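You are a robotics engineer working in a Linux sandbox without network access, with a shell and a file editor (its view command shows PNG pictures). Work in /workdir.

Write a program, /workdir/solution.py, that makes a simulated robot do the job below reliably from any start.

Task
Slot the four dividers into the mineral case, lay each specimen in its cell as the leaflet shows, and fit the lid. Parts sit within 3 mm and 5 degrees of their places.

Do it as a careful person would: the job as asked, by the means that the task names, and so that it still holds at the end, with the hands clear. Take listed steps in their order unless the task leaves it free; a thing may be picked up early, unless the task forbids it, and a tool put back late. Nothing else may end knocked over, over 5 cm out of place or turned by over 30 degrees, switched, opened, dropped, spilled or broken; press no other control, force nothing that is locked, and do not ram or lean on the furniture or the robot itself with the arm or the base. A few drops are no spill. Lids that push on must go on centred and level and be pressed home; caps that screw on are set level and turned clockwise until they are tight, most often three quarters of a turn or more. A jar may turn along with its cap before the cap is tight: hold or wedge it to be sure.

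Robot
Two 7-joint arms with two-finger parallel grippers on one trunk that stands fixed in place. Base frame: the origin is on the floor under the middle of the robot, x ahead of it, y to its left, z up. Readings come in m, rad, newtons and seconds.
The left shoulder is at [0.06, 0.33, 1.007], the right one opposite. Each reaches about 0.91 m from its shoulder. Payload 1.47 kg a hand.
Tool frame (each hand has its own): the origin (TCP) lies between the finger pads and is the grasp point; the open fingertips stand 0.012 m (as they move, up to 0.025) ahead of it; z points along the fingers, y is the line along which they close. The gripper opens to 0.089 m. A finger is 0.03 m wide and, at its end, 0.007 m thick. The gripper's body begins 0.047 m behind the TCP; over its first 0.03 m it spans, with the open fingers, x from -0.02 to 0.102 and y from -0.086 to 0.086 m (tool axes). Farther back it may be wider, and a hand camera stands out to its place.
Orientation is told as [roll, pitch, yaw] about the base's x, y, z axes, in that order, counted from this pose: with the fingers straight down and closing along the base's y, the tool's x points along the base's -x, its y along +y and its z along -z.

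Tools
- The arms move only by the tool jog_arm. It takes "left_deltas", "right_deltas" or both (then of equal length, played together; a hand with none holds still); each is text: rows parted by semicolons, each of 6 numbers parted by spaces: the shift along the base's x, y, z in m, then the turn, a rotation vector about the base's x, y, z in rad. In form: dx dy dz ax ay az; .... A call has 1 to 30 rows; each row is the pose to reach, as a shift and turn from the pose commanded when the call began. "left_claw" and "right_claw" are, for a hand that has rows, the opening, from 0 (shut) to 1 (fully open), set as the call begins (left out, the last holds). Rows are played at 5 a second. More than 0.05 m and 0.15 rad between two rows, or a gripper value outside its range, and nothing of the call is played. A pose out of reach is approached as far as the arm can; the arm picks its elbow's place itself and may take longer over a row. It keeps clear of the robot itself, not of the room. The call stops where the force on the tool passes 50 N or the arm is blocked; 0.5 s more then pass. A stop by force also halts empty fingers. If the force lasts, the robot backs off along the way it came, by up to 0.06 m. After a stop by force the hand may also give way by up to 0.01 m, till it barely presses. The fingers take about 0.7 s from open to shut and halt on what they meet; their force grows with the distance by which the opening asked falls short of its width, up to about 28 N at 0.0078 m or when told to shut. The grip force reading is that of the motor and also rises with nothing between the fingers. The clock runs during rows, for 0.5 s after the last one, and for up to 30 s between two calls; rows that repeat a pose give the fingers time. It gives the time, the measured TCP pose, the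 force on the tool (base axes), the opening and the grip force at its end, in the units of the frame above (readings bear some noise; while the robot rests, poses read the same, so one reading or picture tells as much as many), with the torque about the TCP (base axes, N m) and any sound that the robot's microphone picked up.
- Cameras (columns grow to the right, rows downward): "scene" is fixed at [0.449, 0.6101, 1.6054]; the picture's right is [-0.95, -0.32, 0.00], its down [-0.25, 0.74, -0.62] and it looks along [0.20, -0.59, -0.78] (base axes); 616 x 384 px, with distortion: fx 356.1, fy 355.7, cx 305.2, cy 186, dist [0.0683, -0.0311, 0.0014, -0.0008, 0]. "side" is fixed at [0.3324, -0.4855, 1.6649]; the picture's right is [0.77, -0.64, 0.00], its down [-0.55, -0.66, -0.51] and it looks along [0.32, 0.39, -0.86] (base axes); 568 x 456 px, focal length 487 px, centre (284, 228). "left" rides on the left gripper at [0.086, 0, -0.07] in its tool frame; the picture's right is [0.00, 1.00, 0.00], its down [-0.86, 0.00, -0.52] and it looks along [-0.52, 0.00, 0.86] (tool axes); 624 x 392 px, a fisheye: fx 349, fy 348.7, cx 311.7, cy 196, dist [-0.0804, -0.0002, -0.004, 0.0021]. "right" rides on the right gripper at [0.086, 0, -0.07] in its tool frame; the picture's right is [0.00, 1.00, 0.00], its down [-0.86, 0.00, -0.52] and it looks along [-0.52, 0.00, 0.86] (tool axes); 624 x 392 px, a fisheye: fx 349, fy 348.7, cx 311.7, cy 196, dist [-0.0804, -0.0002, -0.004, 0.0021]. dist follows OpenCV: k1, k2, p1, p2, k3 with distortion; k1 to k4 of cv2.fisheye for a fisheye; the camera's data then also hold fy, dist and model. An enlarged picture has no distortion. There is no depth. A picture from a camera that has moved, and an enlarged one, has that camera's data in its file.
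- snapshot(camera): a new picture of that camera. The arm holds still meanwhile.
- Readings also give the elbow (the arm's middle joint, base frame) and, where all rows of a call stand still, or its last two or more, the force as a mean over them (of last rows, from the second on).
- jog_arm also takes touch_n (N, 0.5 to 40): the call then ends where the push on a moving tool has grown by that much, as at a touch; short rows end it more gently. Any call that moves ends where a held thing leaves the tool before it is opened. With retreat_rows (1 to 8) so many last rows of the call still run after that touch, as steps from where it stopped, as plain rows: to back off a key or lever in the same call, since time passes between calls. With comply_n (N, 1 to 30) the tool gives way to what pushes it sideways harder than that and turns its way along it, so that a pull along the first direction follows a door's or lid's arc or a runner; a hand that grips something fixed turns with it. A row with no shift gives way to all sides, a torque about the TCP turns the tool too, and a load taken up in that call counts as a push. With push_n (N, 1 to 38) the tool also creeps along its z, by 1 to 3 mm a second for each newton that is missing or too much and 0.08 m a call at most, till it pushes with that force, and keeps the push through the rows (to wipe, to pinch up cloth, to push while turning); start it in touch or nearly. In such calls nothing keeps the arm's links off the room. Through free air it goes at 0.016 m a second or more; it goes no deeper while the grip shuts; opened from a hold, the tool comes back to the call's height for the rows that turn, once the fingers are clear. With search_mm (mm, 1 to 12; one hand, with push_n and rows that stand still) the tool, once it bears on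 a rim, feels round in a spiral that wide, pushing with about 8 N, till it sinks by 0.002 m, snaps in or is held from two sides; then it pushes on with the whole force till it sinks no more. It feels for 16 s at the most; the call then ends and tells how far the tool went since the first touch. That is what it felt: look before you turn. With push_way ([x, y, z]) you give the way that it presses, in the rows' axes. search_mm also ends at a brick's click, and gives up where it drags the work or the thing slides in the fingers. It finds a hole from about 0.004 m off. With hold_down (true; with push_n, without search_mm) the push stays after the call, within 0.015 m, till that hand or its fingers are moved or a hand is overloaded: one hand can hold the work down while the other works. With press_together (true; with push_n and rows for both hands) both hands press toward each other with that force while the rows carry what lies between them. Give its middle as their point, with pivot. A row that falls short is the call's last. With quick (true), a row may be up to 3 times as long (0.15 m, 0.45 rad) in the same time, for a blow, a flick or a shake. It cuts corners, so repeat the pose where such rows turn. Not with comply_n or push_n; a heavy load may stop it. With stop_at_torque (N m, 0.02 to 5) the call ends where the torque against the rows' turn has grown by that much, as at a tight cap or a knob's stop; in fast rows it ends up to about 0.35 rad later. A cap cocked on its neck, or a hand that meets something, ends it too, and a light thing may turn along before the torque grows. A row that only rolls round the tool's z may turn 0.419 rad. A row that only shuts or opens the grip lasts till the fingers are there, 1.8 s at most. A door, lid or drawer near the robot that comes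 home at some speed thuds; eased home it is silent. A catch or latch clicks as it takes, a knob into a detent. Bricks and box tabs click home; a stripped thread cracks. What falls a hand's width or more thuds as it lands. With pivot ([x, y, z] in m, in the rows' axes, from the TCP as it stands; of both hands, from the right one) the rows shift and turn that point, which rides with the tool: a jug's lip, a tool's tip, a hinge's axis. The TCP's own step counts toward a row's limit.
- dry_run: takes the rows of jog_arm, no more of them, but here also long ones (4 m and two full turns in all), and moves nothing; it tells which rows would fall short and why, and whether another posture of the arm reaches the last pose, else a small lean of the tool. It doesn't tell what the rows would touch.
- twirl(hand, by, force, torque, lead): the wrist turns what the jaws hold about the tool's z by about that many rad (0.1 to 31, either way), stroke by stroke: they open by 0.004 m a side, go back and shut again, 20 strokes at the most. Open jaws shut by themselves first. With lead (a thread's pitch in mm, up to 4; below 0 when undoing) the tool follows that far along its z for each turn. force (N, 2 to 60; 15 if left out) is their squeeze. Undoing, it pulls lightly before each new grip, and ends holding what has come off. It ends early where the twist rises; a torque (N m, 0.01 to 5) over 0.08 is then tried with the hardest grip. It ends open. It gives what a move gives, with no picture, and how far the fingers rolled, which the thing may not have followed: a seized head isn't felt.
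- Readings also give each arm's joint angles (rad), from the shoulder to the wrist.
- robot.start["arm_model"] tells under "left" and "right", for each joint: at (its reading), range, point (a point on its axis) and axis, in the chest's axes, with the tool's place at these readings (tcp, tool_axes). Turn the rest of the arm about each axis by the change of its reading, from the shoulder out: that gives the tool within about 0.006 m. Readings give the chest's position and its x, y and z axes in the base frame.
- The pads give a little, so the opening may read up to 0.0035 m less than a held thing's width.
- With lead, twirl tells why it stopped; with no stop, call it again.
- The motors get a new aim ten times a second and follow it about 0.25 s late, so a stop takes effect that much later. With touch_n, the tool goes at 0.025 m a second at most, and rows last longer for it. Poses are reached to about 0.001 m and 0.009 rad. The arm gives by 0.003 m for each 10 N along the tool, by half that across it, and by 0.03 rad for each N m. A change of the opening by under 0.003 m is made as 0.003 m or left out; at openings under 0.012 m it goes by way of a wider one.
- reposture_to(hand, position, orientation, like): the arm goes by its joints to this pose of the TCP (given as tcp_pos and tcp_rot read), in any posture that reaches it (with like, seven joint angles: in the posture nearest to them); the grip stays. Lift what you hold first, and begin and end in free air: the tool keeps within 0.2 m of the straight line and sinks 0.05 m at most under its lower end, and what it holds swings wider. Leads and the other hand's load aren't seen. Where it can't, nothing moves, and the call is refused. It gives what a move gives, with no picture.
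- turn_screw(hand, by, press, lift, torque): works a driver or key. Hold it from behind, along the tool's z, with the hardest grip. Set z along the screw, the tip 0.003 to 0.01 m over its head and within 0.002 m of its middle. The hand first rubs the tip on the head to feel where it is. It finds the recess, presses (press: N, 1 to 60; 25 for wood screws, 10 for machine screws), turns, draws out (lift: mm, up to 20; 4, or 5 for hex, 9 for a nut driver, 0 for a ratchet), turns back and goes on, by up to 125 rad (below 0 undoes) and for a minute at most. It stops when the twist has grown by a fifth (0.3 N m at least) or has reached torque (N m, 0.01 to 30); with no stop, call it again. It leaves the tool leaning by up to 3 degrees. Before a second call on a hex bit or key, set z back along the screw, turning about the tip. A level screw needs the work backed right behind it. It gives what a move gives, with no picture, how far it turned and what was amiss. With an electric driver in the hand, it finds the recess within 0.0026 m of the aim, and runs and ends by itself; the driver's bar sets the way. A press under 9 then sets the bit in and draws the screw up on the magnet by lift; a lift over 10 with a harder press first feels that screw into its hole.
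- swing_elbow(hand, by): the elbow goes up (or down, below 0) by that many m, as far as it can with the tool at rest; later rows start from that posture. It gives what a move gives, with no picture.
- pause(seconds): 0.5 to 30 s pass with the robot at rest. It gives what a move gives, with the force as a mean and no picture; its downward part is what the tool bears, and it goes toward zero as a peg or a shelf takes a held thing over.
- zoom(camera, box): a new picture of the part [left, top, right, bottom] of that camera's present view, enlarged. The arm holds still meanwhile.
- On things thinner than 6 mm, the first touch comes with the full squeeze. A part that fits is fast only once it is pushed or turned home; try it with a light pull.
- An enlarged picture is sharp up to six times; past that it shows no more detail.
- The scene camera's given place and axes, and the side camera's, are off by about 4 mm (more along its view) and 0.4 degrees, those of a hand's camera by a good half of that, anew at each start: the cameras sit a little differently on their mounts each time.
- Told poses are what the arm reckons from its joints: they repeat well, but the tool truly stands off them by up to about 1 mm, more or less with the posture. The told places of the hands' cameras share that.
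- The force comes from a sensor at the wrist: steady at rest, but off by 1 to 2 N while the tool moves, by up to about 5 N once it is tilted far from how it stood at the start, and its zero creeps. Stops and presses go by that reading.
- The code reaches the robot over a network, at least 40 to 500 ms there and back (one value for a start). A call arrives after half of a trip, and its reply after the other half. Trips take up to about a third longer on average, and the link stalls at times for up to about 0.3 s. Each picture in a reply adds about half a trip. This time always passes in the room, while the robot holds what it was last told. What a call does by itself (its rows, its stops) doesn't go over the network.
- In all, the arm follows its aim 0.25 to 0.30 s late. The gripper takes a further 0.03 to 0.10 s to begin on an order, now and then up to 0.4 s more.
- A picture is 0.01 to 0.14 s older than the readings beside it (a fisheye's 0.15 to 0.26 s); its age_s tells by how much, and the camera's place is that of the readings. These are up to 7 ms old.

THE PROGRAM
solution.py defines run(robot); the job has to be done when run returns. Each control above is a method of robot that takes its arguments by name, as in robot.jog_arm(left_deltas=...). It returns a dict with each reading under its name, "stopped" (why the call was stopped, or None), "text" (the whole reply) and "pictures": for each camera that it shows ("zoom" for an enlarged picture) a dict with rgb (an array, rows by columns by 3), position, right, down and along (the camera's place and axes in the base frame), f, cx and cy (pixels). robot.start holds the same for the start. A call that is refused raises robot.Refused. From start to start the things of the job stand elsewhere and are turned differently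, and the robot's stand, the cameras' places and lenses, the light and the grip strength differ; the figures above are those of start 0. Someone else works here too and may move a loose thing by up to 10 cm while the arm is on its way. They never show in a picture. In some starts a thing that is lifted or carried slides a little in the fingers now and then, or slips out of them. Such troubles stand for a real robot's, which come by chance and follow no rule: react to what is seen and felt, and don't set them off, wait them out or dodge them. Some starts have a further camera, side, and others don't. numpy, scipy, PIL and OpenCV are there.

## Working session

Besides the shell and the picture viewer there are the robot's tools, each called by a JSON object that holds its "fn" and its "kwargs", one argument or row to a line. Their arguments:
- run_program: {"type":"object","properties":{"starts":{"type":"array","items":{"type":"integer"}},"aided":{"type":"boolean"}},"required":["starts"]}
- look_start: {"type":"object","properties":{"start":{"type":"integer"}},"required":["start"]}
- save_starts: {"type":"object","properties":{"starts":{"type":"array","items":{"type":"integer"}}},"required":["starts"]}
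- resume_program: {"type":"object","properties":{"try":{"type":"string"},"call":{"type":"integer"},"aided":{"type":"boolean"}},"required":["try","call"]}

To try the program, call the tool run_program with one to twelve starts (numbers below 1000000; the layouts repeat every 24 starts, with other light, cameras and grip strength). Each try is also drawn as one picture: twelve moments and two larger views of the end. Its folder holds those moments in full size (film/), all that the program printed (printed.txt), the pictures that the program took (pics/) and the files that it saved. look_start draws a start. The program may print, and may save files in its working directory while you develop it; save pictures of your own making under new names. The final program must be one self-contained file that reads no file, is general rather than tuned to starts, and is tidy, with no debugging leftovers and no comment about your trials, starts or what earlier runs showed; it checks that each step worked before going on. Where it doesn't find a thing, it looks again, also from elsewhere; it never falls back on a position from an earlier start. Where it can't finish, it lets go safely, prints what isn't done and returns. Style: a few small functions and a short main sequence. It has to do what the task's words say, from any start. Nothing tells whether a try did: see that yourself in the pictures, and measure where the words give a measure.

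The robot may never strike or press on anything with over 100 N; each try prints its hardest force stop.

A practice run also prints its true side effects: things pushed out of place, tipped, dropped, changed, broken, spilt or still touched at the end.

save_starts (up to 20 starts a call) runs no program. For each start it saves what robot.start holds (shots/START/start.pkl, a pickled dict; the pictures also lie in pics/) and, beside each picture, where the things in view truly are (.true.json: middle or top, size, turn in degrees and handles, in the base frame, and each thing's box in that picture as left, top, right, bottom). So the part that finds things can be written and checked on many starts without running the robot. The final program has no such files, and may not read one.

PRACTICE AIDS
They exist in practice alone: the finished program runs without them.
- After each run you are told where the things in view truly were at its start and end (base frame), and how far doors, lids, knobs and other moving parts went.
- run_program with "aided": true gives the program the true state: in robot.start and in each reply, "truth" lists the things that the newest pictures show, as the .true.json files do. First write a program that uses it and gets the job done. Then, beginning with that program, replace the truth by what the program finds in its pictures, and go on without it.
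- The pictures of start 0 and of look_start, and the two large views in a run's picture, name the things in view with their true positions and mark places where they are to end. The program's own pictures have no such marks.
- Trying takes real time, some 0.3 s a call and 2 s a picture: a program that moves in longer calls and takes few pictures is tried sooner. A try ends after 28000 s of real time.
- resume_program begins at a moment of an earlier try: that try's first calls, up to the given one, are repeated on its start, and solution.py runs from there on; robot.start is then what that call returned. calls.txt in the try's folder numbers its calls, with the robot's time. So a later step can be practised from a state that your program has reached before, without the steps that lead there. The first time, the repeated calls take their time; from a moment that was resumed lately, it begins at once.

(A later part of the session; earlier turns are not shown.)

{"fn": "run_program", "kwargs": {
  "starts": [44,45,46,48,50,51,52,53]
}}

```text
start 44: the program ran to its end; ended at 1934 s after 685 calls; force stops 0; side effects: none; picture: runs/036_start44/film.png
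truly, at the start (base frame, m): mineral case middle [0.675, 0.055, 0.767], turned -90.0 degrees; long divider middle [0.55, 0.32, 0.76], turned -90.0 degrees; short divider middle [0.77, -0.21, 0.76], turned -90.0 degrees; long divider middle [0.59, 0.32, 0.76], turned -90.0 degrees; short divider middle [0.81, -0.21, 0.76], turned -90.0 degrees; jasper specimen middle [0.625, -0.319, 0.759], turned -26.0 degrees; malachite specimen middle [0.742, -0.351, 0.754], turned 111.0 degrees; quartz specimen middle [0.701, -0.21, 0.759], turned -107.0 degrees; sodalite specimen middle [0.712, -0.263, 0.759], turned -91.0 degrees; sulphur specimen middle [0.632, -0.136, 0.759], turned -113.0 degrees; amethyst specimen middle [0.563, -0.283, 0.759], turned -102.0 degrees; rhodonite specimen middle [0.563, -0.21, 0.759], turned -104.0 degrees; obsidian specimen middle [0.695, -0.152, 0.759], turned -83.0 degrees; calcite specimen middle [0.647, -0.194, 0.759], turned 178.0 degrees; glazed case lid middle [0.752, 0.389, 0.764], turned 179.0 degrees; blue craft board middle [0.685, 0.055, 0.748], turned -90.0 degrees
truly, at the end (base frame, m): mineral case middle [0.672, 0.054, 0.767], turned -90.0 degrees; long divider middle [0.643, 0.054, 0.768], turned -90.0 degrees; short divider middle [0.673, 0.088, 0.768], turned -180.0 degrees; long divider middle [0.703, 0.054, 0.768], turned -90.0 degrees; short divider middle [0.673, 0.02, 0.768], turned -180.0 degrees; jasper specimen middle [0.736, 0.122, 0.767], turned -90.0 degrees; malachite specimen middle [0.736, 0.055, 0.767], turned -90.0 degrees; quartz specimen middle [0.736, -0.014, 0.767], turned -89.0 degrees; sodalite specimen middle [0.676, 0.122, 0.767], turned -89.0 degrees; sulphur specimen middle [0.675, 0.053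, 0.767], turned -90.0 degrees; amethyst specimen middle [0.676, -0.013, 0.767], turned -91.0 degrees; rhodonite specimen middle [0.616, 0.121, 0.767], turned -90.0 degrees; obsidian specimen middle [0.616, 0.054, 0.767], turned -90.0 degrees; calcite specimen middle [0.617, -0.014, 0.767], turned -90.0 degrees; glazed case lid middle [0.673, 0.055, 0.797], turned 90.0 degrees
The case is fitted, filled and closed.

start 45: the program ran to its end; ended at 1906 s after 677 calls; force stops 0; side effects: none; picture: runs/036_start45/film.png
truly, at the start (base frame, m): mineral case middle [0.674, 0.055, 0.767], turned -90.0 degrees; long divider middle [0.55, 0.32, 0.76], turned -90.0 degrees; short divider middle [0.77, -0.21, 0.76], turned -90.0 degrees; long divider middle [0.59, 0.32, 0.76], turned -90.0 degrees; short divider middle [0.81, -0.21, 0.76], turned -90.0 degrees; jasper specimen middle [0.663, -0.152, 0.759], turned 26.0 degrees; malachite specimen middle [0.564, -0.135, 0.759], turned -63.0 degrees; quartz specimen middle [0.701, -0.209, 0.759], turned -107.0 degrees; sodalite specimen middle [0.701, -0.283, 0.759], turned -113.0 degrees; sulphur specimen middle [0.705, -0.352, 0.751], turned 145.0 degrees; amethyst specimen middle [0.566, -0.194, 0.759], turned -26.0 degrees; rhodonite specimen middle [0.607, -0.345, 0.755], turned 49.0 degrees; obsidian specimen middle [0.719, -0.141, 0.759], turned -84.0 degrees; calcite specimen middle [0.632, -0.21, 0.759], turned -107.0 degrees; glazed case lid middle [0.767, 0.412, 0.763], turned -167.0 degrees
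truly, at the end (base frame, m): mineral case middle [0.673, 0.054, 0.767], turned -90.0 degrees; long divider middle [0.703, 0.054, 0.768], turned -90.0 degrees; short divider middle [0.673, 0.088, 0.768], turned -180.0 degrees; long divider middle [0.644, 0.054, 0.768], turned -90.0 degrees; short divider middle [0.674, 0.02, 0.768], turned -180.0 degrees; jasper specimen middle [0.736, 0.121, 0.767], turned -89.0 degrees; malachite specimen middle [0.737, 0.054, 0.767], turned -89.0 degrees; quartz specimen middle [0.736, -0.014, 0.767], turned -90.0 degrees; sodalite specimen middle [0.676, 0.122, 0.767], turned -89.0 degrees; sulphur specimen middle [0.676, 0.054, 0.767], turned -89.0 degrees; amethyst specimen middle [0.676, -0.013, 0.767], turned -91.0 degrees; rhodonite specimen middle [0.617, 0.122, 0.767], turned -90.0 degrees; obsidian specimen middle [0.616, 0.054, 0.767], turned -89.0 degrees; calcite specimen middle [0.616, -0.015, 0.767], turned -90.0 degrees; glazed case lid middle [0.674, 0.054, 0.797], turned -90.0 degrees
The case is fitted, filled and closed.

start 46: the program ran to its end; ended at 2028 s after 730 calls; force stops 0; side effects: none; picture: runs/036_start46/film.png
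truly, at the start (base frame, m): mineral case middle [0.674, 0.055, 0.767], turned -90.0 degrees; long divider middle [0.55, 0.32, 0.76], turned -90.0 degrees; short divider middle [0.77, -0.21, 0.76], turned -90.0 degrees; long divider middle [0.59, 0.32, 0.76], turned -90.0 degrees; short divider middle [0.81, -0.21, 0.76], turned -90.0 degrees; jasper specimen middle [0.671, -0.221, 0.759], turned -133.0 degrees; malachite specimen middle [0.558, -0.154, 0.759], turned -138.0 degrees; quartz specimen middle [0.732, -0.194, 0.759], turned 160.0 degrees; sodalite specimen middle [0.762, -0.332, 0.759], turned 9.0 degrees; sulphur specimen middle [0.712, -0.354, 0.751], turned -86.0 degrees; amethyst specimen middle [0.563, -0.282, 0.759], turned -102.0 degrees; rhodonite specimen middle [0.638, -0.35, 0.754], turned -52.0 degrees; obsidian specimen middle [0.701, -0.136, 0.759], turned -66.0 degrees; calcite specimen middle [0.609, -0.218, 0.759], turned 118.0 degrees; glazed case lid middle [0.743, 0.418, 0.764], turned 110.0 degrees; blue craft board middle [0.685, 0.055, 0.748], turned -90.0 degrees
truly, at the end (base frame, m): mineral case middle [0.674, 0.053, 0.767], turned -90.0 degrees; long divider middle [0.704, 0.053, 0.768], turned -90.0 degrees; short divider middle [0.674, 0.087, 0.768], turned -180.0 degrees; long divider middle [0.644, 0.053, 0.768], turned -90.0 degrees; short divider middle [0.674, 0.019, 0.768], turned -180.0 degrees; jasper specimen middle [0.737, 0.12, 0.767], turned -90.0 degrees; malachite specimen middle [0.737, 0.053, 0.767], turned -89.0 degrees; quartz specimen middle [0.738, -0.015, 0.767], turned -90.0 degrees; sodalite specimen middle [0.677, 0.12, 0.767], turned -89.0 degrees; sulphur specimen middle [0.677, 0.053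, 0.767], turned -89.0 degrees; amethyst specimen middle [0.677, -0.014, 0.767], turned -91.0 degrees; rhodonite specimen middle [0.618, 0.12, 0.767], turned -90.0 degrees; obsidian specimen middle [0.617, 0.052, 0.767], turned -90.0 degrees; calcite specimen middle [0.617, -0.015, 0.767], turned -90.0 degrees; glazed case lid middle [0.674, 0.052, 0.797], turned 90.0 degrees
The case is fitted, filled and closed.

start 48: the program ran to its end; ended at 4133 s after 1656 calls; force stops 0; side effects: none; picture: runs/036_start48/film.png
truly, at the start (base frame, m): mineral case middle [0.674, 0.005, 0.767], turned -90.0 degrees; long divider middle [0.55, 0.27, 0.76], turned -90.0 degrees; short divider middle [0.77, -0.26, 0.76], turned -90.0 degrees; long divider middle [0.59, 0.27, 0.76], turned -90.0 degrees; short divider middle [0.81, -0.26, 0.76], turned -90.0 degrees; jasper specimen middle [0.562, -0.232, 0.759], turned 66.0 degrees; malachite specimen middle [0.667, -0.403, 0.751], turned -151.0 degrees; quartz specimen middle [0.708, -0.272, 0.759], turned 8.0 degrees; sodalite specimen middle [0.785, -0.384, 0.759], turned -11.0 degrees; sulphur specimen middle [0.632, -0.185, 0.759], turned -113.0 degrees; amethyst specimen middle [0.712, -0.344, 0.759], turned 40.0 degrees; rhodonite specimen middle [0.593, -0.393, 0.756], turned 76.0 degrees; obsidian specimen middle [0.699, -0.211, 0.759], turned -88.0 degrees; calcite specimen middle [0.632, -0.26, 0.759], turned -107.0 degrees; glazed case lid middle [0.748, 0.315, 0.764], turned 174.0 degrees
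truly, at the end (base frame, m): mineral case middle [0.668, -0.023, 0.767], turned -90.0 degrees; long divider middle [0.549, 0.271, 0.76], turned -90.0 degrees; short divider middle [0.767, -0.258, 0.76], turned -90.0 degrees; long divider middle [0.698, -0.022, 0.768], turned -90.0 degrees; short divider middle [0.638, -0.012, 0.768], turned -90.0 degrees; jasper specimen middle [0.559, -0.232, 0.759], turned 65.0 degrees; malachite specimen middle [0.667, -0.403, 0.751], turned -151.0 degrees; quartz specimen middle [0.704, -0.273, 0.759], turned 8.0 degrees; sodalite specimen middle [0.781, -0.384, 0.759], turned -11.0 degrees; sulphur specimen middle [0.628, -0.185, 0.759], turned -113.0 degrees; amethyst specimen middle [0.708, -0.345, 0.759], turned 39.0 degrees; rhodonite specimen middle [0.592, -0.401, 0.754], turned 67.0 degrees; obsidian specimen middle [0.695, -0.211, 0.759], turned -88.0 degrees; calcite specimen middle [0.629, -0.26, 0.759], turned -107.0 degrees; glazed case lid middle [0.748, 0.315, 0.764], turned 173.0 degrees
Not in place: left short divider, right short divider, jasper, malachite, quartz, sodalite, sulphur, amethyst, rhodonite, obsidian, calcite, lid

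start 50: the program ran to its end; ended at 2135 s after 691 calls; force stops 0; side effects: none; picture: runs/036_start50/film.png
truly, at the start (base frame, m): mineral case middle [0.674, 0.055, 0.767], turned -90.0 degrees; long divider middle [0.55, 0.32, 0.76], turned -90.0 degrees; short divider middle [0.77, -0.21, 0.76], turned -90.0 degrees; long divider middle [0.59, 0.32, 0.76], turned -90.0 degrees; short divider middle [0.81, -0.21, 0.76], turned -90.0 degrees; jasper specimen middle [0.685, -0.347, 0.754], turned -176.0 degrees; malachite specimen middle [0.564, -0.135, 0.759], turned -63.0 degrees; quartz specimen middle [0.67, -0.203, 0.759], turned 100.0 degrees; sodalite specimen middle [0.779, -0.335, 0.759], turned 164.0 degrees; sulphur specimen middle [0.558, -0.343, 0.756], turned -38.0 degrees; amethyst specimen middle [0.619, -0.205, 0.759], turned -77.0 degrees; rhodonite specimen middle [0.72, -0.285, 0.759], turned 40.0 degrees; obsidian specimen middle [0.701, -0.136, 0.759], turned -66.0 degrees; calcite specimen middle [0.622, -0.351, 0.751], turned 119.0 degrees; glazed case lid middle [0.769, 0.395, 0.763], turned 96.0 degrees; blue craft board middle [0.685, 0.055, 0.748], turned -90.0 degrees
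truly, at the end (base frame, m): mineral case middle [0.674, 0.055, 0.767], turned -90.0 degrees; long divider middle [0.644, 0.056, 0.768], turned -90.0 degrees; short divider middle [0.675, 0.089, 0.768], turned 180.0 degrees; long divider middle [0.704, 0.055, 0.768], turned -90.0 degrees; short divider middle [0.674, 0.022, 0.768], turned 180.0 degrees; jasper specimen middle [0.738, 0.123, 0.767], turned -90.0 degrees; malachite specimen middle [0.738, 0.056, 0.767], turned -90.0 degrees; quartz specimen middle [0.737, -0.012, 0.767], turned -90.0 degrees; sodalite specimen middle [0.677, 0.124, 0.767], turned -90.0 degrees; sulphur specimen middle [0.677, 0.055, 0.767], turned -90.0 degrees; amethyst specimen middle [0.676, -0.012, 0.767], turned -92.0 degrees; rhodonite specimen middle [0.617, 0.124, 0.767], turned -90.0 degrees; obsidian specimen middle [0.617, 0.056, 0.767], turned -90.0 degrees; calcite specimen middle [0.618, -0.012, 0.767], turned -90.0 degrees; glazed case lid middle [0.675, 0.056, 0.797], turned 90.0 degrees
The case is fitted, filled and closed.

start 51: the program ran to its end; ended at 1956 s after 676 calls; force stops 0; side effects: none; picture: runs/036_start51/film.png
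truly, at the start (base frame, m): mineral case middle [0.674, -0.095, 0.767], turned -90.0 degrees; long divider middle [0.55, 0.17, 0.76], turned -90.0 degrees; short divider middle [0.77, -0.36, 0.76], turned -90.0 degrees; long divider middle [0.59, 0.17, 0.76], turned -90.0 degrees; short divider middle [0.81, -0.36, 0.76], turned -90.0 degrees; jasper specimen middle [0.632, -0.433, 0.759], turned -85.0 degrees; malachite specimen middle [0.564, -0.285, 0.759], turned -63.0 degrees; quartz specimen middle [0.724, -0.497, 0.754], turned -176.0 degrees; sodalite specimen middle [0.7, -0.376, 0.759], turned -31.0 degrees; sulphur specimen middle [0.593, -0.494, 0.755], turned -61.0 degrees; amethyst specimen middle [0.563, -0.433, 0.759], turned -102.0 degrees; rhodonite specimen middle [0.563, -0.36, 0.759], turned -104.0 degrees; obsidian specimen middle [0.643, -0.289, 0.759], turned -103.0 degrees; calcite specimen middle [0.632, -0.36, 0.759], turned -107.0 degrees; glazed case lid middle [0.73, 0.175, 0.764], turned -90.0 degrees; blue craft board middle [0.685, -0.095, 0.748], turned -90.0 degrees
truly, at the end (base frame, m): mineral case middle [0.673, -0.097, 0.767], turned -90.0 degrees; long divider middle [0.644, -0.096, 0.768], turned -90.0 degrees; short divider middle [0.674, -0.13, 0.768], turned 0.0 degrees; long divider middle [0.704, -0.096, 0.768], turned -90.0 degrees; short divider middle [0.674, -0.062, 0.768], turned 0.0 degrees; jasper specimen middle [0.737, -0.03, 0.767], turned -89.0 degrees; malachite specimen middle [0.738, -0.096, 0.767], turned -90.0 degrees; quartz specimen middle [0.736, -0.165, 0.767], turned -90.0 degrees; sodalite specimen middle [0.677, -0.03, 0.767], turned -90.0 degrees; sulphur specimen middle [0.677, -0.097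, 0.767], turned -90.0 degrees; amethyst specimen middle [0.677, -0.164, 0.767], turned -91.0 degrees; rhodonite specimen middle [0.616, -0.029, 0.767], turned -90.0 degrees; obsidian specimen middle [0.616, -0.097, 0.767], turned -90.0 degrees; calcite specimen middle [0.616, -0.164, 0.767], turned -89.0 degrees; glazed case lid middle [0.674, -0.097, 0.797], turned -90.0 degrees
The case is fitted, filled and closed.

start 52: the program ran to its end; ended at 1919 s after 680 calls; force stops 0; side effects: none; picture: runs/036_start52/film.png
truly, at the start (base frame, m): mineral case middle [0.674, 0.055, 0.767], turned -90.0 degrees; long divider middle [0.55, 0.32, 0.76], turned -90.0 degrees; short divider middle [0.77, -0.21, 0.76], turned -90.0 degrees; long divider middle [0.59, 0.32, 0.76], turned -90.0 degrees; short divider middle [0.81, -0.21, 0.76], turned -90.0 degrees; jasper specimen middle [0.566, -0.303, 0.759], turned 80.0 degrees; malachite specimen middle [0.665, -0.281, 0.759], turned 93.0 degrees; quartz specimen middle [0.701, -0.209, 0.759], turned -107.0 degrees; sodalite specimen middle [0.736, -0.346, 0.755], turned -137.0 degrees; sulphur specimen middle [0.632, -0.135, 0.759], turned -113.0 degrees; amethyst specimen middle [0.666, -0.345, 0.756], turned -124.0 degrees; rhodonite specimen middle [0.563, -0.21, 0.759], turned -104.0 degrees; obsidian specimen middle [0.701, -0.136, 0.759], turned -66.0 degrees; calcite specimen middle [0.724, -0.277, 0.759], turned 127.0 degrees; glazed case lid middle [0.74, 0.417, 0.764], turned 90.0 degrees; blue craft board middle [0.685, 0.055, 0.748], turned -90.0 degrees
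truly, at the end (base frame, m): mineral case middle [0.674, 0.057, 0.767], turned -90.0 degrees; long divider middle [0.645, 0.057, 0.768], turned -90.0 degrees; short divider middle [0.675, 0.023, 0.768], turned 180.0 degrees; long divider middle [0.705, 0.057, 0.768], turned -90.0 degrees; short divider middle [0.675, 0.091, 0.768], turned 180.0 degrees; jasper specimen middle [0.739, 0.124, 0.767], turned -90.0 degrees; malachite specimen middle [0.737, 0.056, 0.767], turned -90.0 degrees; quartz specimen middle [0.737, -0.012, 0.767], turned -90.0 degrees; sodalite specimen middle [0.678, 0.125, 0.767], turned -90.0 degrees; sulphur specimen middle [0.677, 0.056, 0.767], turned -89.0 degrees; amethyst specimen middle [0.677, -0.01, 0.767], turned -90.0 degrees; rhodonite specimen middle [0.618, 0.125, 0.767], turned -91.0 degrees; obsidian specimen middle [0.616, 0.057, 0.767], turned -90.0 degrees; calcite specimen middle [0.617, -0.012, 0.767], turned -90.0 degrees; glazed case lid middle [0.675, 0.057, 0.797], turned 90.0 degrees
The case is fitted, filled and closed.

start 53: the program ran to its end; ended at 2044 s after 704 calls; force stops 0; side effects: none; picture: runs/036_start53/film.png
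truly, at the start (base frame, m): mineral case middle [0.674, 0.055, 0.767], turned -90.0 degrees; long divider middle [0.55, 0.32, 0.76], turned -90.0 degrees; short divider middle [0.77, -0.21, 0.76], turned -90.0 degrees; long divider middle [0.59, 0.32, 0.76], turned -90.0 degrees; short divider middle [0.81, -0.21, 0.76], turned -90.0 degrees; jasper specimen middle [0.659, -0.311, 0.759], turned 31.0 degrees; malachite specimen middle [0.726, -0.278, 0.759], turned 24.0 degrees; quartz specimen middle [0.644, -0.227, 0.759], turned 65.0 degrees; sodalite specimen middle [0.708, -0.139, 0.759], turned -103.0 degrees; sulphur specimen middle [0.632, -0.135, 0.759], turned -113.0 degrees; amethyst specimen middle [0.563, -0.282, 0.759], turned -102.0 degrees; rhodonite specimen middle [0.556, -0.149, 0.759], turned 118.0 degrees; obsidian specimen middle [0.707, -0.209, 0.759], turned -123.0 degrees; calcite specimen middle [0.568, -0.35, 0.754], turned -44.0 degrees; glazed case lid middle [0.73, 0.325, 0.764], turned -90.0 degrees; blue craft board middle [0.685, 0.055, 0.748], turned -90.0 degrees
truly, at the end (base frame, m): mineral case middle [0.673, 0.05, 0.767], turned -90.0 degrees; long divider middle [0.643, 0.05, 0.768], turned -90.0 degrees; short divider middle [0.674, 0.016, 0.768], turned -180.0 degrees; long divider middle [0.703, 0.05, 0.768], turned -90.0 degrees; short divider middle [0.673, 0.084, 0.768], turned -180.0 degrees; jasper specimen middle [0.736, 0.118, 0.767], turned -89.0 degrees; malachite specimen middle [0.736, 0.051, 0.767], turned -90.0 degrees; quartz specimen middle [0.736, -0.017, 0.767], turned -89.0 degrees; sodalite specimen middle [0.676, 0.118, 0.767], turned -89.0 degrees; sulphur specimen middle [0.677, 0.049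, 0.767], turned -89.0 degrees; amethyst specimen middle [0.677, -0.017, 0.767], turned -90.0 degrees; rhodonite specimen middle [0.616, 0.118, 0.767], turned -91.0 degrees; obsidian specimen middle [0.616, 0.05, 0.767], turned -89.0 degrees; calcite specimen middle [0.617, -0.019, 0.767], turned -90.0 degrees; glazed case lid middle [0.674, 0.05, 0.797], turned -90.0 degrees
The case is fitted, filled and closed.
```

```bash
cd /workdir; ls; wc -l src/*.py; grep -E "^(MEASURE|ROUTE|RAKE|TAKE|INSTALL|CARRY|SIGHT|DETOUR|INSPECT|UNSTACK|SWEEP|PUTDOWN|SURVEY)" runs/036_start48/log.txt | cut -c1-220 | head -70
```

```text
build.sh
dev.sh
old
pics
runs
shots
solution.py
src
start0
tmp
  196 src/arm.py
   17 src/consts.py
   98 src/geom.py
   18 src/head.py
  490 src/job.py
  348 src/kit.py
   40 src/stones.py
  201 src/view.py
 1408 total
SWEEP (0s)
SURVEY case [0.674 0.002]; lid [0.744 0.314]; far long divider [0.586 0.266]; near long divider [ 0.812 -0.262]; left short divider [ 0.77 -0.26]; right short divider [0.546 0.27 ]; jasper [ 0.568 -0.236]; malachite [ 0.
MEASURE far long divider True [589.1 271.1 759.7] yaw -89.8 tilt 0.5   (2s)
ROUTE far long divider left seat cost 0.6 w 4.0+16.0 take [-1.57 -0.01 -0.22] hold [-1.57  0.   -0.22] (6s)
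TAKE far long divider True width 4.0 (4.0) (0s)
SIGHT far long divider True [703.8   5.2 816.2] yaw -89.8 tilt 0.3  (1s)
CARRY far long divider off [0.3 0.5 0.1] mm [-0.2 -0.1 -0.1] deg (2s)
MEASURE far long divider True [704.6   5.7 767.7] yaw -89.8 tilt 0.3  off [ 0.3  0.1 -0.8] mm [-0.2  0.2 -0. ] deg (2s)
INSTALL far long divider True call 72 t 218 (12s)
MEASURE near long divider True [ 809.8 -271.4  760.3] yaw -89.9 tilt 0.3   (2s)
ROUTE near long divider right seat cost 2.9 w 4.0+16.0 take [1.59 0.17 0.2 ] hold [ 1.58 -0.    0.2 ] (5s)
TAKE near long divider True width 4.0 (4.0) (0s)
SIGHT near long divider True [644.6   5.5 815.8] yaw -89.5 tilt 0.9  (1s)
CARRY near long divider off [-0.4  0.3  0.2] mm [ 0.1 -0.1  0.1] deg (2s)
MEASURE near long divider True [643.7   5.7 767.8] yaw -89.8 tilt 0.2  off [-0.3  0.3 -0.7] mm [0.2 0.1 0.1] deg (2s)
INSTALL near long divider True call 108 t 323 (11s)
MEASURE left short divider True [ 767.9 -260.1  760.3] yaw -90.0 tilt 0.3   (2s)
ROUTE left short divider right seat cost 1.1 w 4.0+16.0 take [1.57 0.04 0.17] hold [0.   0.16 0.  ] (4s)
TAKE left short divider True width 4.0 (4.0) (0s)
SIGHT left short divider True [673.3  39.2 813.6] yaw 179.8 tilt 2.0  (1s)
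SIGHT left short divider True [674.2  39.  815.9] yaw -179.8 tilt 0.6  (1s)
SIGHT left short divider True [673.9  39.6 814.7] yaw 180.0 tilt 0.3  (1s)
PUTDOWN (1s)
CARRY left short divider off [-93.  299.9  -8.8] mm [-0.2 -0.2 90. ] deg (8s)
MEASURE left short divider True [ 768.  -260.4  760.4] yaw -89.8 tilt 0.3   (2s)
ROUTE left short divider right seat cost 1.2 w 4.0+15.7 take [1.58 0.03 0.22] hold [0.   0.22 0.  ] (5s)
TAKE left short divider True width 4.0 (4.0) (0s)
SIGHT left short divider True [674.2  39.3 814.9] yaw -179.7 tilt 0.2  (1s)
SIGHT left short divider True [673.9  37.8 815.5] yaw -180.0 tilt 0.5  (1s)
SIGHT left short divider True [674.1  36.  811. ] yaw 179.9 tilt 0.6  (1s)
PUTDOWN (1s)
CARRY left short divider off [  94.2 -297.2   -9.1] mm [  0.2   0.2 -89.9] deg (9s)
MEASURE left short divider True [ 767.8 -260.7  760.4] yaw -89.9 tilt 0.2   (2s)
ROUTE left short divider right seat cost 1.1 w 4.0+16.0 take [1.58 0.03 0.18] hold [0.   0.18 0.  ] (5s)
TAKE left short divider True width 4.0 (4.0) (0s)
SIGHT left short divider True [673.8  36.3 813.5] yaw 179.9 tilt 3.1  (1s)
SIGHT left short divider True [673.   34.7 811.2] yaw -179.9 tilt 1.4  (1s)
SIGHT left short divider True [673.2  33.4 814.9] yaw 180.0 tilt 0.4  (1s)
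PUTDOWN (1s)
CARRY left short divider off [-94.8 292.7  -8.8] mm [-0.2 -0.3 89.9] deg (9s)
INSTALL left short divider False call 475 t 1226 (46s)
MEASURE far long divider True [702.3  -2.4 768.4] yaw -89.7 tilt 0.2  off [ 0.1 -0.1 -0.1] mm [-0.1  0.2  0.1] deg (2s)
MEASURE near long divider True [642.4  -2.8 768.6] yaw -89.6 tilt 0.3  off [0.1 0.  0.1] mm [0.3 0.1 0.1] deg (2s)
INSPECT missing ['left short divider', 'right short divider', 'jasper', 'malachite', 'quartz', 'sodalite', 'sulphur', 'amethyst', 'rhodonite', 'obsidian', 'calcite'] call 493 (5s)
UNSTACK call 493 (0s)
MEASURE left short divider True [ 767.3 -260.4  760.3] yaw -90.0 tilt 0.3   (2s)
ROUTE left short divider right seat cost 1.1 w 4.0+15.8 take [1.58 0.03 0.22] hold [0.   0.22 0.  ] (6s)
TAKE left short divider True width 4.0 (4.0) (0s)
SIGHT left short divider True [671.8  31.  814.2] yaw -179.5 tilt 0.4  (1s)
SIGHT left short divider True [671.6  31.6 815.7] yaw -179.8 tilt 0.4  (1s)
SIGHT left short divider True [672.1  31.3 812. ] yaw -179.8 tilt 0.6  (1s)
PUTDOWN (1s)
CARRY left short divider off [-94.8 292.9  -8.5] mm [-0.3  0.  89.9] deg (9s)
MEASURE left short divider True [ 767.2 -260.6  760.6] yaw -89.9 tilt 0.4   (2s)
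ROUTE left short divider right seat cost 1.1 w 4.0+16.0 take [1.58 0.03 0.18] hold [0.   0.18 0.  ] (5s)
TAKE left short divider True width 4.0 (4.0) (0s)
SIGHT left short divider True [671.6  32.  813. ] yaw 180.0 tilt 3.8  (1s)
SIGHT left short divider True [670.8  30.3 815.9] yaw -179.8 tilt 0.4  (1s)
SIGHT left short divider True [671.   28.4 815.8] yaw -179.9 tilt 0.4  (1s)
PUTDOWN (1s)
CARRY left short divider off [-95.1 289.4  -6.2] mm [-0.3 -0.2 89.6] deg (8s)
MEASURE left short divider True [ 767.2 -259.9  760.5] yaw -90.1 tilt 0.2   (2s)
ROUTE left short divider right seat cost 1.1 w 4.0+16.0 take [1.57 0.03 0.22] hold [0.   0.22 0.  ] (6s)
TAKE left short divider True width 4.0 (4.0) (0s)
SIGHT left short divider True [671.5  28.9 814.7] yaw -179.6 tilt 0.5  (1s)
SIGHT left short divider True [671.   29.4 816.1] yaw -179.6 tilt 0.2  (1s)
SIGHT left short divider True [671.4  26.7 814.5] yaw -179.7 tilt 0.2  (1s)
PUTDOWN (1s)
CARRY left short divider off [-95.3 287.3  -9.3] mm [-0.   0.  89.6] deg (10s)
INSTALL left short divider False call 869 t 2221 (50s)
```

```bash
cd /workdir; cat src/head.py src/consts.py src/geom.py src/view.py
```

```text
"""Fit the dividers, the specimens and the lid into the mineral case.

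Every part goes the same way: it is found and measured with the hand cameras, gripped, measured again
in the hand, lowered by touch and looked at in its place. Lengths are in m, poses are 4x4 matrices.
"""
from collections import namedtuple
from contextlib import suppress
from copy import copy
from functools import partial
from itertools import product

import cv2
import numpy as np
from numpy.linalg import inv, norm
from scipy.ndimage import distance_transform_edt, uniform_filter1d
from scipy.optimize import least_squares
from scipy.spatial import ConvexHull
from scipy.spatial.transform import Rotation

UP = np.array([0, 0, 1.0])
DOWN = np.diag([1.0, -1, -1, 1])
OPEN = 0.089                  # the gripper's full opening
BOARD = 0.748                 # height of the craft board's top; the table is 8 mm lower
FLOOR, RIM = 0.0085, 0.039    # the case's floor and rim above the board
WARM = np.array([2, 0, -2.0])  # the step in log colour from the board or the table to wood
BRIGHT, YELLOW = np.array([1.3, 1.3, 1.3]), np.array([1, 4, -5.0])
HOPELESS = 100                 # the cost of a move that can't be made
RANDOM = np.random.default_rng(0)

COLOURS = {
    "board": (87, 97, 115), "table": (157, 150, 149), "lining": (235, 224, 200), "frame": (150, 105, 85),
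    "quartz": (240, 236, 232), "malachite": (85, 160, 108), "jasper": (205, 85, 68), "amethyst": (170, 115, 195),
    "sulphur": (238, 222, 90), "sodalite": (105, 120, 190), "calcite": (245, 190, 115), "obsidian": (60, 55, 52),
    "rhodonite": (242, 155, 176)}
PALE = ("lining", "quartz", "calcite", "sulphur")  # what the dividers and the case's lining can look like


# ---------------------------------------------------------------- geometry

def pose(at=(0, 0, 0), turn=(0, 0, 0)):
    """The pose with this position and rotation vector, or a stack of them."""
    at, turn = np.broadcast_arrays(np.array(at, float), np.array(turn, float))
    T = np.zeros(at.shape[:-1] + (4, 4))
    T[..., :3, :3], T[..., :3, 3], T[..., 3, 3] = Rotation.from_rotvec(turn.copy()).as_matrix(), at, 1
    return T


def turn_of(T):
    return Rotation.from_matrix(T[..., :3, :3]).as_rotvec()


def yaw_of(T):
    return np.arctan2(T[..., 1, 0] - T[..., 0, 1], T[..., 0, 0] + T[..., 1, 1])


def put(T, points):
    return np.asarray(points, float) @ np.swapaxes(T[..., :3, :3], -1, -2) + (T[:, None, :3, 3] if T.ndim > 2 else T[:3, 3])


def nudge(T, shift=(0, 0, 0), turn=(0, 0, 0)):
    """T shifted, and turned about its own origin, along the base's axes."""
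    return pose(T[..., :3, 3] + shift, turn) @ pose(-T[..., :3, 3]) @ T


def blend(A, B, share):
    """The pose, or the poses, that lie this share of the way from A to B."""
    return nudge(A, np.multiply.outer(share, (B - A)[:3, 3]), np.multiply.outer(share, turn_of(B @ inv(A))))


def apart(A, B):
    """The distance and the angle between two poses."""
    return norm(A[:3, 3] - B[:3, 3]), norm(turn_of(inv(A) @ B))


def wrap(angle):
    return (angle + np.pi) % (2 * np.pi) - np.pi


def box(size, middle=(0, 0, 0), step=np.inf):
    """The corners of a box, or a grid of points in it."""
    counts = np.maximum(np.ceil(np.divide(size, step)), 1).astype(int) + 1
    return np.array(list(product(*(np.linspace(-.5, .5, count) for count in counts)))) * size + middle


def frame(size, width, middle):
    """The four bars of a rectangular frame."""
    return [box(np.where(axis, width, size), middle + side * (np.array(size) - width) / 2 * axis)
            for axis in np.eye(3)[:2] for side in (-1, 1)]


def faces(corners):
    """The planes of a convex body, as rows of outward normal and offset."""
    return np.unique(ConvexHull(corners).equations.round(5), axis=0)


def clearance(points, solids, ample=0.01):
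    """How far each set of points keeps from the solids and from all that is under them, up to what is ample."""
    flat = np.float32(points.reshape(-1, 3).T)
    gaps, least, most = np.full(flat.shape[1], ample, float), flat.min(1, initial=9), flat.max(1, initial=-9)
    for corners in solids:
        low, high = np.float32(corners.min(0) - (ample, ample, 9)), np.float32(corners.max(0) + ample)
        if (low < most).all() and (least < high).all():
            near = np.flatnonzero(((flat > low[:, None]) & (flat < high[:, None])).all(0))
            planes = faces(np.r_[corners, corners * [1, 1, 0]])
            gaps[near] = np.minimum(gaps[near], (planes[:, :3] @ flat[:, near] + planes[:, 3:]).max(0))
    return gaps.reshape(points.shape[:-1]).min(-1)


def search(cost, size, count=2500):
    """The point of a unit cube, of so many dimensions, with about the least cost."""
    tries = RANDOM.random((count, size))
    for _ in range(7):
        best = tries[np.argsort(cost(tries))[:20]]
        steps = RANDOM.normal(size=(240, size)) * 10 ** RANDOM.uniform(-2.7, -0.7, (240, size))
        tries = np.r_[best, np.clip(np.repeat(best, 12, 0) + steps, 0, 1)]
    return best[:1]


def between(shares, *ranges):
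    """The columns of shares from 0 to 1, each stretched to its range."""
    return [low + (high - low) * share for share, (low, high) in zip(shares.T, ranges)]


def tool_pose(at, heading, lean=(0, 0)):
    """A hand pointing down: its camera's side faces the heading, its fingers lean along x and y."""
    return pose(at, np.dot(lean, [(0, -1, 0), (1, 0, 0)])) @ pose(turn=np.multiply.outer(heading, UP)) @ DOWN


def attitude(T):
    """The heading and the lean of a tool pose."""
    x, y, z = np.moveaxis(T[..., :3, 2], -1, 0)
    ratio = 1 / np.sinc(np.arctan2(np.hypot(x, y), -z) / np.pi)
    return np.stack([yaw_of(T @ DOWN), x * ratio, y * ratio], -1)


# ---------------------------------------------------------------- pictures

def camera_pose(picture):
    axes = Rotation.from_matrix(np.c_[picture["right"], picture["down"], picture["along"]])
    return pose(picture["position"], axes.as_rotvec())


def shade(colour):
    """Colours as two hue terms and a brightness, each in units of how much it varies with the light."""
    red, green, blue = np.moveaxis(np.log(np.add(colour, 12.0)), -1, 0)
    return np.stack([(red - green) / 0.1, (blue - green) / 0.1, (red + green + blue) / 0.8], -1)


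def likeness(colour, light=1):
    """For each of the known colours, how likely it is that a pixel shows it; the specimens may also glare."""
    known, glossy = np.array(list(COLOURS.values())), np.isin(list(COLOURS), list(SPECIMENS))
    chance = sum(weight * (1 + ((shade(colour)[..., None, :] - shade(lit)) ** 2).sum(-1) / 4) ** -4
                 for lit, weight in ((light * known, 1), (np.minimum(1.5 * known, 255), 0.4 * glossy)))
    return dict(zip(COLOURS, np.moveaxis(chance / chance.sum(-1, keepdims=True), -1, 0)))


def sample(image, pixels, beyond=0):
    """An image's values at a 2-d array of pixels."""
    return cv2.remap(image, np.float32(pixels), None, cv2.INTER_LINEAR, borderValue=beyond)


class View:
    """An undistorted picture with the pose of its camera and the fingers that stand in it."""

    def __init__(self, picture, mount, hand):
        self.camera, self.hand = camera_pose(picture) @ mount, hand
        self.f, self.centre = picture["f"], np.array([picture["cx"], picture["cy"]]) - 0.5
        self.rgb = cv2.GaussianBlur(picture["rgb"].astype(np.float32), (0, 0), 0.8)
        self.free = np.ones(self.rgb.shape[:2], np.uint8)

    def pixels(self, points):
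        seen = (points - self.camera[:3, 3]) @ self.camera[:3, :3]
        return seen[..., :2] / np.maximum(seen[..., 2:], 1e-3) * self.f + self.centre

    def scale(self, point):
        """Pixels per metre at a point."""
        return self.f / norm(point - self.camera[:3, 3])

    def past(self, solids, points=None):
        """This view without the fingers and these solids, or just those that may hide these points."""
        view = copy(self)
        view.free = self.free.copy()
        for corners in self.hand + solids:
            planes = faces(corners)
            if points is None or (np.vstack([points, self.camera[:3, 3]]) @ planes[:, :3].T + planes[:, 3]).min(0).max() < -0.003:
                hull = cv2.convexHull(self.pixels(corners).clip(-2e4, 2e4).astype(np.int32))
                cv2.fillConvexPoly(view.free, hull, 0)
                cv2.polylines(view.free, [hull], True, 0, int(0.003 * self.scale(corners.mean(0))) + 1)
        return view

    def colours(self, pixels):
        """The colours at a 2-d array of pixels, and which of them can be seen."""
        return sample(self.rgb, pixels), sample(self.free, pixels) > 0

    def line_gaps(self, point):
        """For each pixel, how far it is from a long straight edge, at the scale of things near a point."""
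        blank, scale = np.ones_like(self.free), self.scale(point)
        for channel in (0, 2):
            lines = cv2.createLineSegmentDetector(quant=1.0).detect(np.uint8(80 * np.log(self.rgb[..., channel] + 12) - 195))[0]
            cv2.polylines(blank, [np.int32(16 * ends) for ends in lines.reshape(-1, 2, 2) if norm(ends[0] - ends[1]) > 0.02 * scale], False, 0, shift=4)
        return cv2.distanceTransform(blank, cv2.DIST_L2, 3) / scale

    def tangents(self, pixels, normals):
        """The planes through the camera that touch an outline at these pixels: normals and offsets."""
        across = np.c_[normals, -((pixels - self.centre) * normals).sum(1) / self.f] @ self.camera[:3, :3].T
        across /= norm(across, axis=1, keepdims=True)
        return np.c_[across, across @ self.camera[:3, 3]]


def creases(corners, eye):
    """Both ends of the sharp edges that a convex body shows to the eye within its outline."""
    hull = ConvexHull(corners)
    front, normals, beside = hull.equations @ np.r_[eye, 1] > 0, hull.equations[:, :3], hull.neighbors
    sharp = (normals[:, None] * normals[beside]).sum(2) < 0.93
    face, corner = np.nonzero(sharp & front[:, None] & front[beside] & (beside > np.arange(len(front))[:, None]))
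    return corners[hull.simplices[face[:, None], (corner[:, None] + (1, 2)) % 3]]


def outline(view, T, corners, creased):
    """Points along a convex body's outline in the picture, and its creases if asked: with pixels and normals."""
    ring = corners[cv2.convexHull(np.float32(view.pixels(put(T, corners))), returnPoints=False)[:, 0]]
    lines = np.stack([ring, np.roll(ring, -1, 0)], 1)
    if creased:
        lines = np.r_[lines, creases(corners, put(inv(T), view.camera[:3, 3]))]
    sides = np.diff(view.pixels(put(T, lines)), axis=1)[:, 0]
    lengths = norm(sides, axis=1)
    counts = np.clip(1.5 * np.sqrt(lengths) - 2, 0, 40).astype(int)
    side = np.repeat(np.arange(len(lines)), counts)
    share = np.concatenate([(np.arange(n) + 1) / (n + 1) for n in counts])[:, None]
    points = lines[side, 0] * (1 - share) + lines[side, 1] * share
    return points, view.pixels(put(T, points)), sides[side, ::-1] * [1, -1] / lengths[side, None]


def edges(view, T, corners, tint, reach):
    """Search across a body's outline for where its tint ends; without a tint, for any edge, at its creases too.

    Gives the outline's points, the pixels found for them, the normals and how clear each edge is (below 0: hidden).
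    """
    points, pixels, normals = outline(view, T, corners, tint is None)
    if not len(points):
        return points, pixels, normals, np.zeros(0)
    n, rows = int(np.clip(reach * view.scale(put(T, corners).mean(0)), 2, 60)) + 5, np.arange(len(points))
    colour, seen = view.colours(pixels[:, None] + np.arange(-n, n + 1)[:, None] * normals[:, None])
    level = uniform_filter1d(np.log(colour + 12), 3, axis=1)
    change = level[:, :-8] - level[:, 8:]
    drop = np.clip(3 * norm(change, axis=2) if tint is None else change @ tint, 0, 1) * seen[:, :-8] * seen[:, 8:]
    steep = norm(colour[:, 3:-5] - colour[:, 5:-3], axis=2)
    at = (np.sqrt(steep) * drop)[:, 1:-1].argmax(1) + 1
    for _ in range(2):
        at = np.clip(at + np.argmax([steep[rows, at + i] for i in (-1, 0, 1)], 0) - 1, 1, 2 * n - 9)
    before, peak, after = (steep[rows, at + i] for i in (-1, 0, 1))
    fine = np.clip((after - before) / np.maximum(2 * (2 * peak - before - after), 1e-6), -1, 1)
    found = pixels + (at + fine + 4 - n)[:, None] * normals
    return points, found, normals, np.where(seen[:, n - 5:n + 6].all(1), drop[rows, at], -1)


def fit(views, T, marks, slack, reaches):
    """Move the pose T until the outlines of its marks, (corners, tint), lie on edges in the views.

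    slack is how far T may be off, as shifts along and turns about its own axes; the cameras of all but
    the last view may be a little off too. Gives the pose and the share of outline that is borne out.
    """
    start, slack = T, np.r_[slack, np.full(3 * len(views) - 3, 0.0005), 0, 0, 0]
    step, shifts = 0 * slack, np.zeros((len(views), 3))
    for reach in reaches:
        rows = []
        for index, view in enumerate(views):
            for corners, tint in marks(T, view.camera[:3, 3]) if callable(marks) else marks:
                points, found, normals, clear = edges(view, nudge(T, shifts[index]), corners, tint, reach)
                rows.append(np.c_[points, view.tangents(found, normals), clear, np.full(len(clear), index)])
        rows = np.vstack(rows)
        points, across, (offset, clear, index) = rows[:, :3], rows[:, 3:6], rows[:, 6:].T
        if (clear > 0).sum() < 12:
            return start, 0.0
        own = (np.eye(len(views))[index.astype(int), :, None] * across[:, None]).reshape(len(points), -1)
        for _ in range(4):
            miss = (put(T, points) * across).sum(1) + own @ shifts.ravel() - offset
            slope = np.c_[across @ start[:3, :3], np.cross(points, across @ T[:3, :3]), own] * slack
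            weight = (clear > 0.3) * clear / (1 + (miss / (reach / 4)) ** 2) ** 2 / (reach / 2) ** 2
            step -= np.linalg.solve(slope.T * weight @ slope + np.eye(len(step)), slope.T @ (weight * miss) + step)
            shift, turn, *shifts = (step * slack).reshape(-1, 3)
            T, shifts = start @ pose(shift, turn), np.array(shifts)
    return T, np.mean((abs(miss) < reach / 2) & (clear > 0.3)) / max(np.mean(clear >= 0), 0.4)


def ring(size, width, weight):
    """A stencil of four strips along the inside of a rectangle's sides."""
    return [(np.ptp(bar, axis=0)[:2], bar.mean(0)[:2], weight / 4) for bar in frame((*size, 0), width, 0)]


def match(chart, stencil, yaw, step):
    """Slide a turned stencil of weighted rectangles, (size, middle, weight), over a chart."""
    half = int(max(norm(np.abs(middle) + np.divide(size, 2)) for size, middle, _ in stencil) / step) + 1
    cells, kernel = np.dstack(np.mgrid[-half:half + 1, -half:half + 1]) * step @ pose(turn=yaw * UP)[:2, :2], 0
    for size, middle, weight in stencil:
        mask = np.clip((np.divide(size, 2) - abs(cells - middle)) / step + 0.5, 0, 1).prod(-1)
        kernel = kernel + weight * mask / mask.sum()
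    return cv2.filter2D(np.float32(chart), -1, kernel, borderType=cv2.BORDER_REPLICATE)


class Chart:
    """Several views laid together as one map of the table's colours, seen from straight above."""
    step = 0.002
    cells = np.stack(np.meshgrid(np.arange(0.44, 0.94, step), np.arange(-0.72, 0.66, step), [BOARD + 0.018],
                                 indexing="ij"), -1)[:, :, 0]

    def __init__(self, views):
        self.maps, total = dict.fromkeys(COLOURS, 0), 0
        for view in views:
            colour, seen = view.past([]).colours(view.pixels(self.cells))
            shown = colour[seen & (self.cells[..., 0] < 0.84)]
            board = np.median(shown[np.argsort(shown[:, 0] - shown[:, 2])[:len(shown) // 8]], axis=0)
            weight = seen / norm(self.cells - view.camera[:3, 3], axis=2) ** 16
            self.maps = {name: self.maps[name] + weight * like for name, like in likeness(colour, np.clip(board / COLOURS["board"], 0.7, 1.4)).items()}
            total = total + weight
        nearest = tuple(distance_transform_edt(total == 0, return_indices=True)[1])
        self.maps = {name: like[nearest] / total[nearest] for name, like in self.maps.items()}

    def under(self, solids):
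        """Which cells lie under or close beside these solids."""
        mask = np.zeros(self.cells.shape[:2], np.uint8)
        for corners in solids:
            cv2.fillConvexPoly(mask, cv2.convexHull(np.int32((corners - self.cells[0, 0])[:, 1::-1] / self.step)), 1)
        return cv2.dilate(mask, np.ones((7, 7)))

    def find(self, part, chance):
        """The pose at which all of a part's stencils match best, weighed by each cell's chance, or None."""
        chart = sum(self.maps[name] for name in part.colours)
        scores = chance * np.array([np.min([match(chart, stencil, yaw, self.step) for stencil in part.stencils], 0)
                                    for yaw in part.yaws])
        turn, row, column = np.unravel_index(scores.argmax(), scores.shape)
        if scores.max() > 0.05:
            return pose([*self.cells[row, column, :2], BOARD + part.height], part.yaws[turn] * UP)
        return None
```

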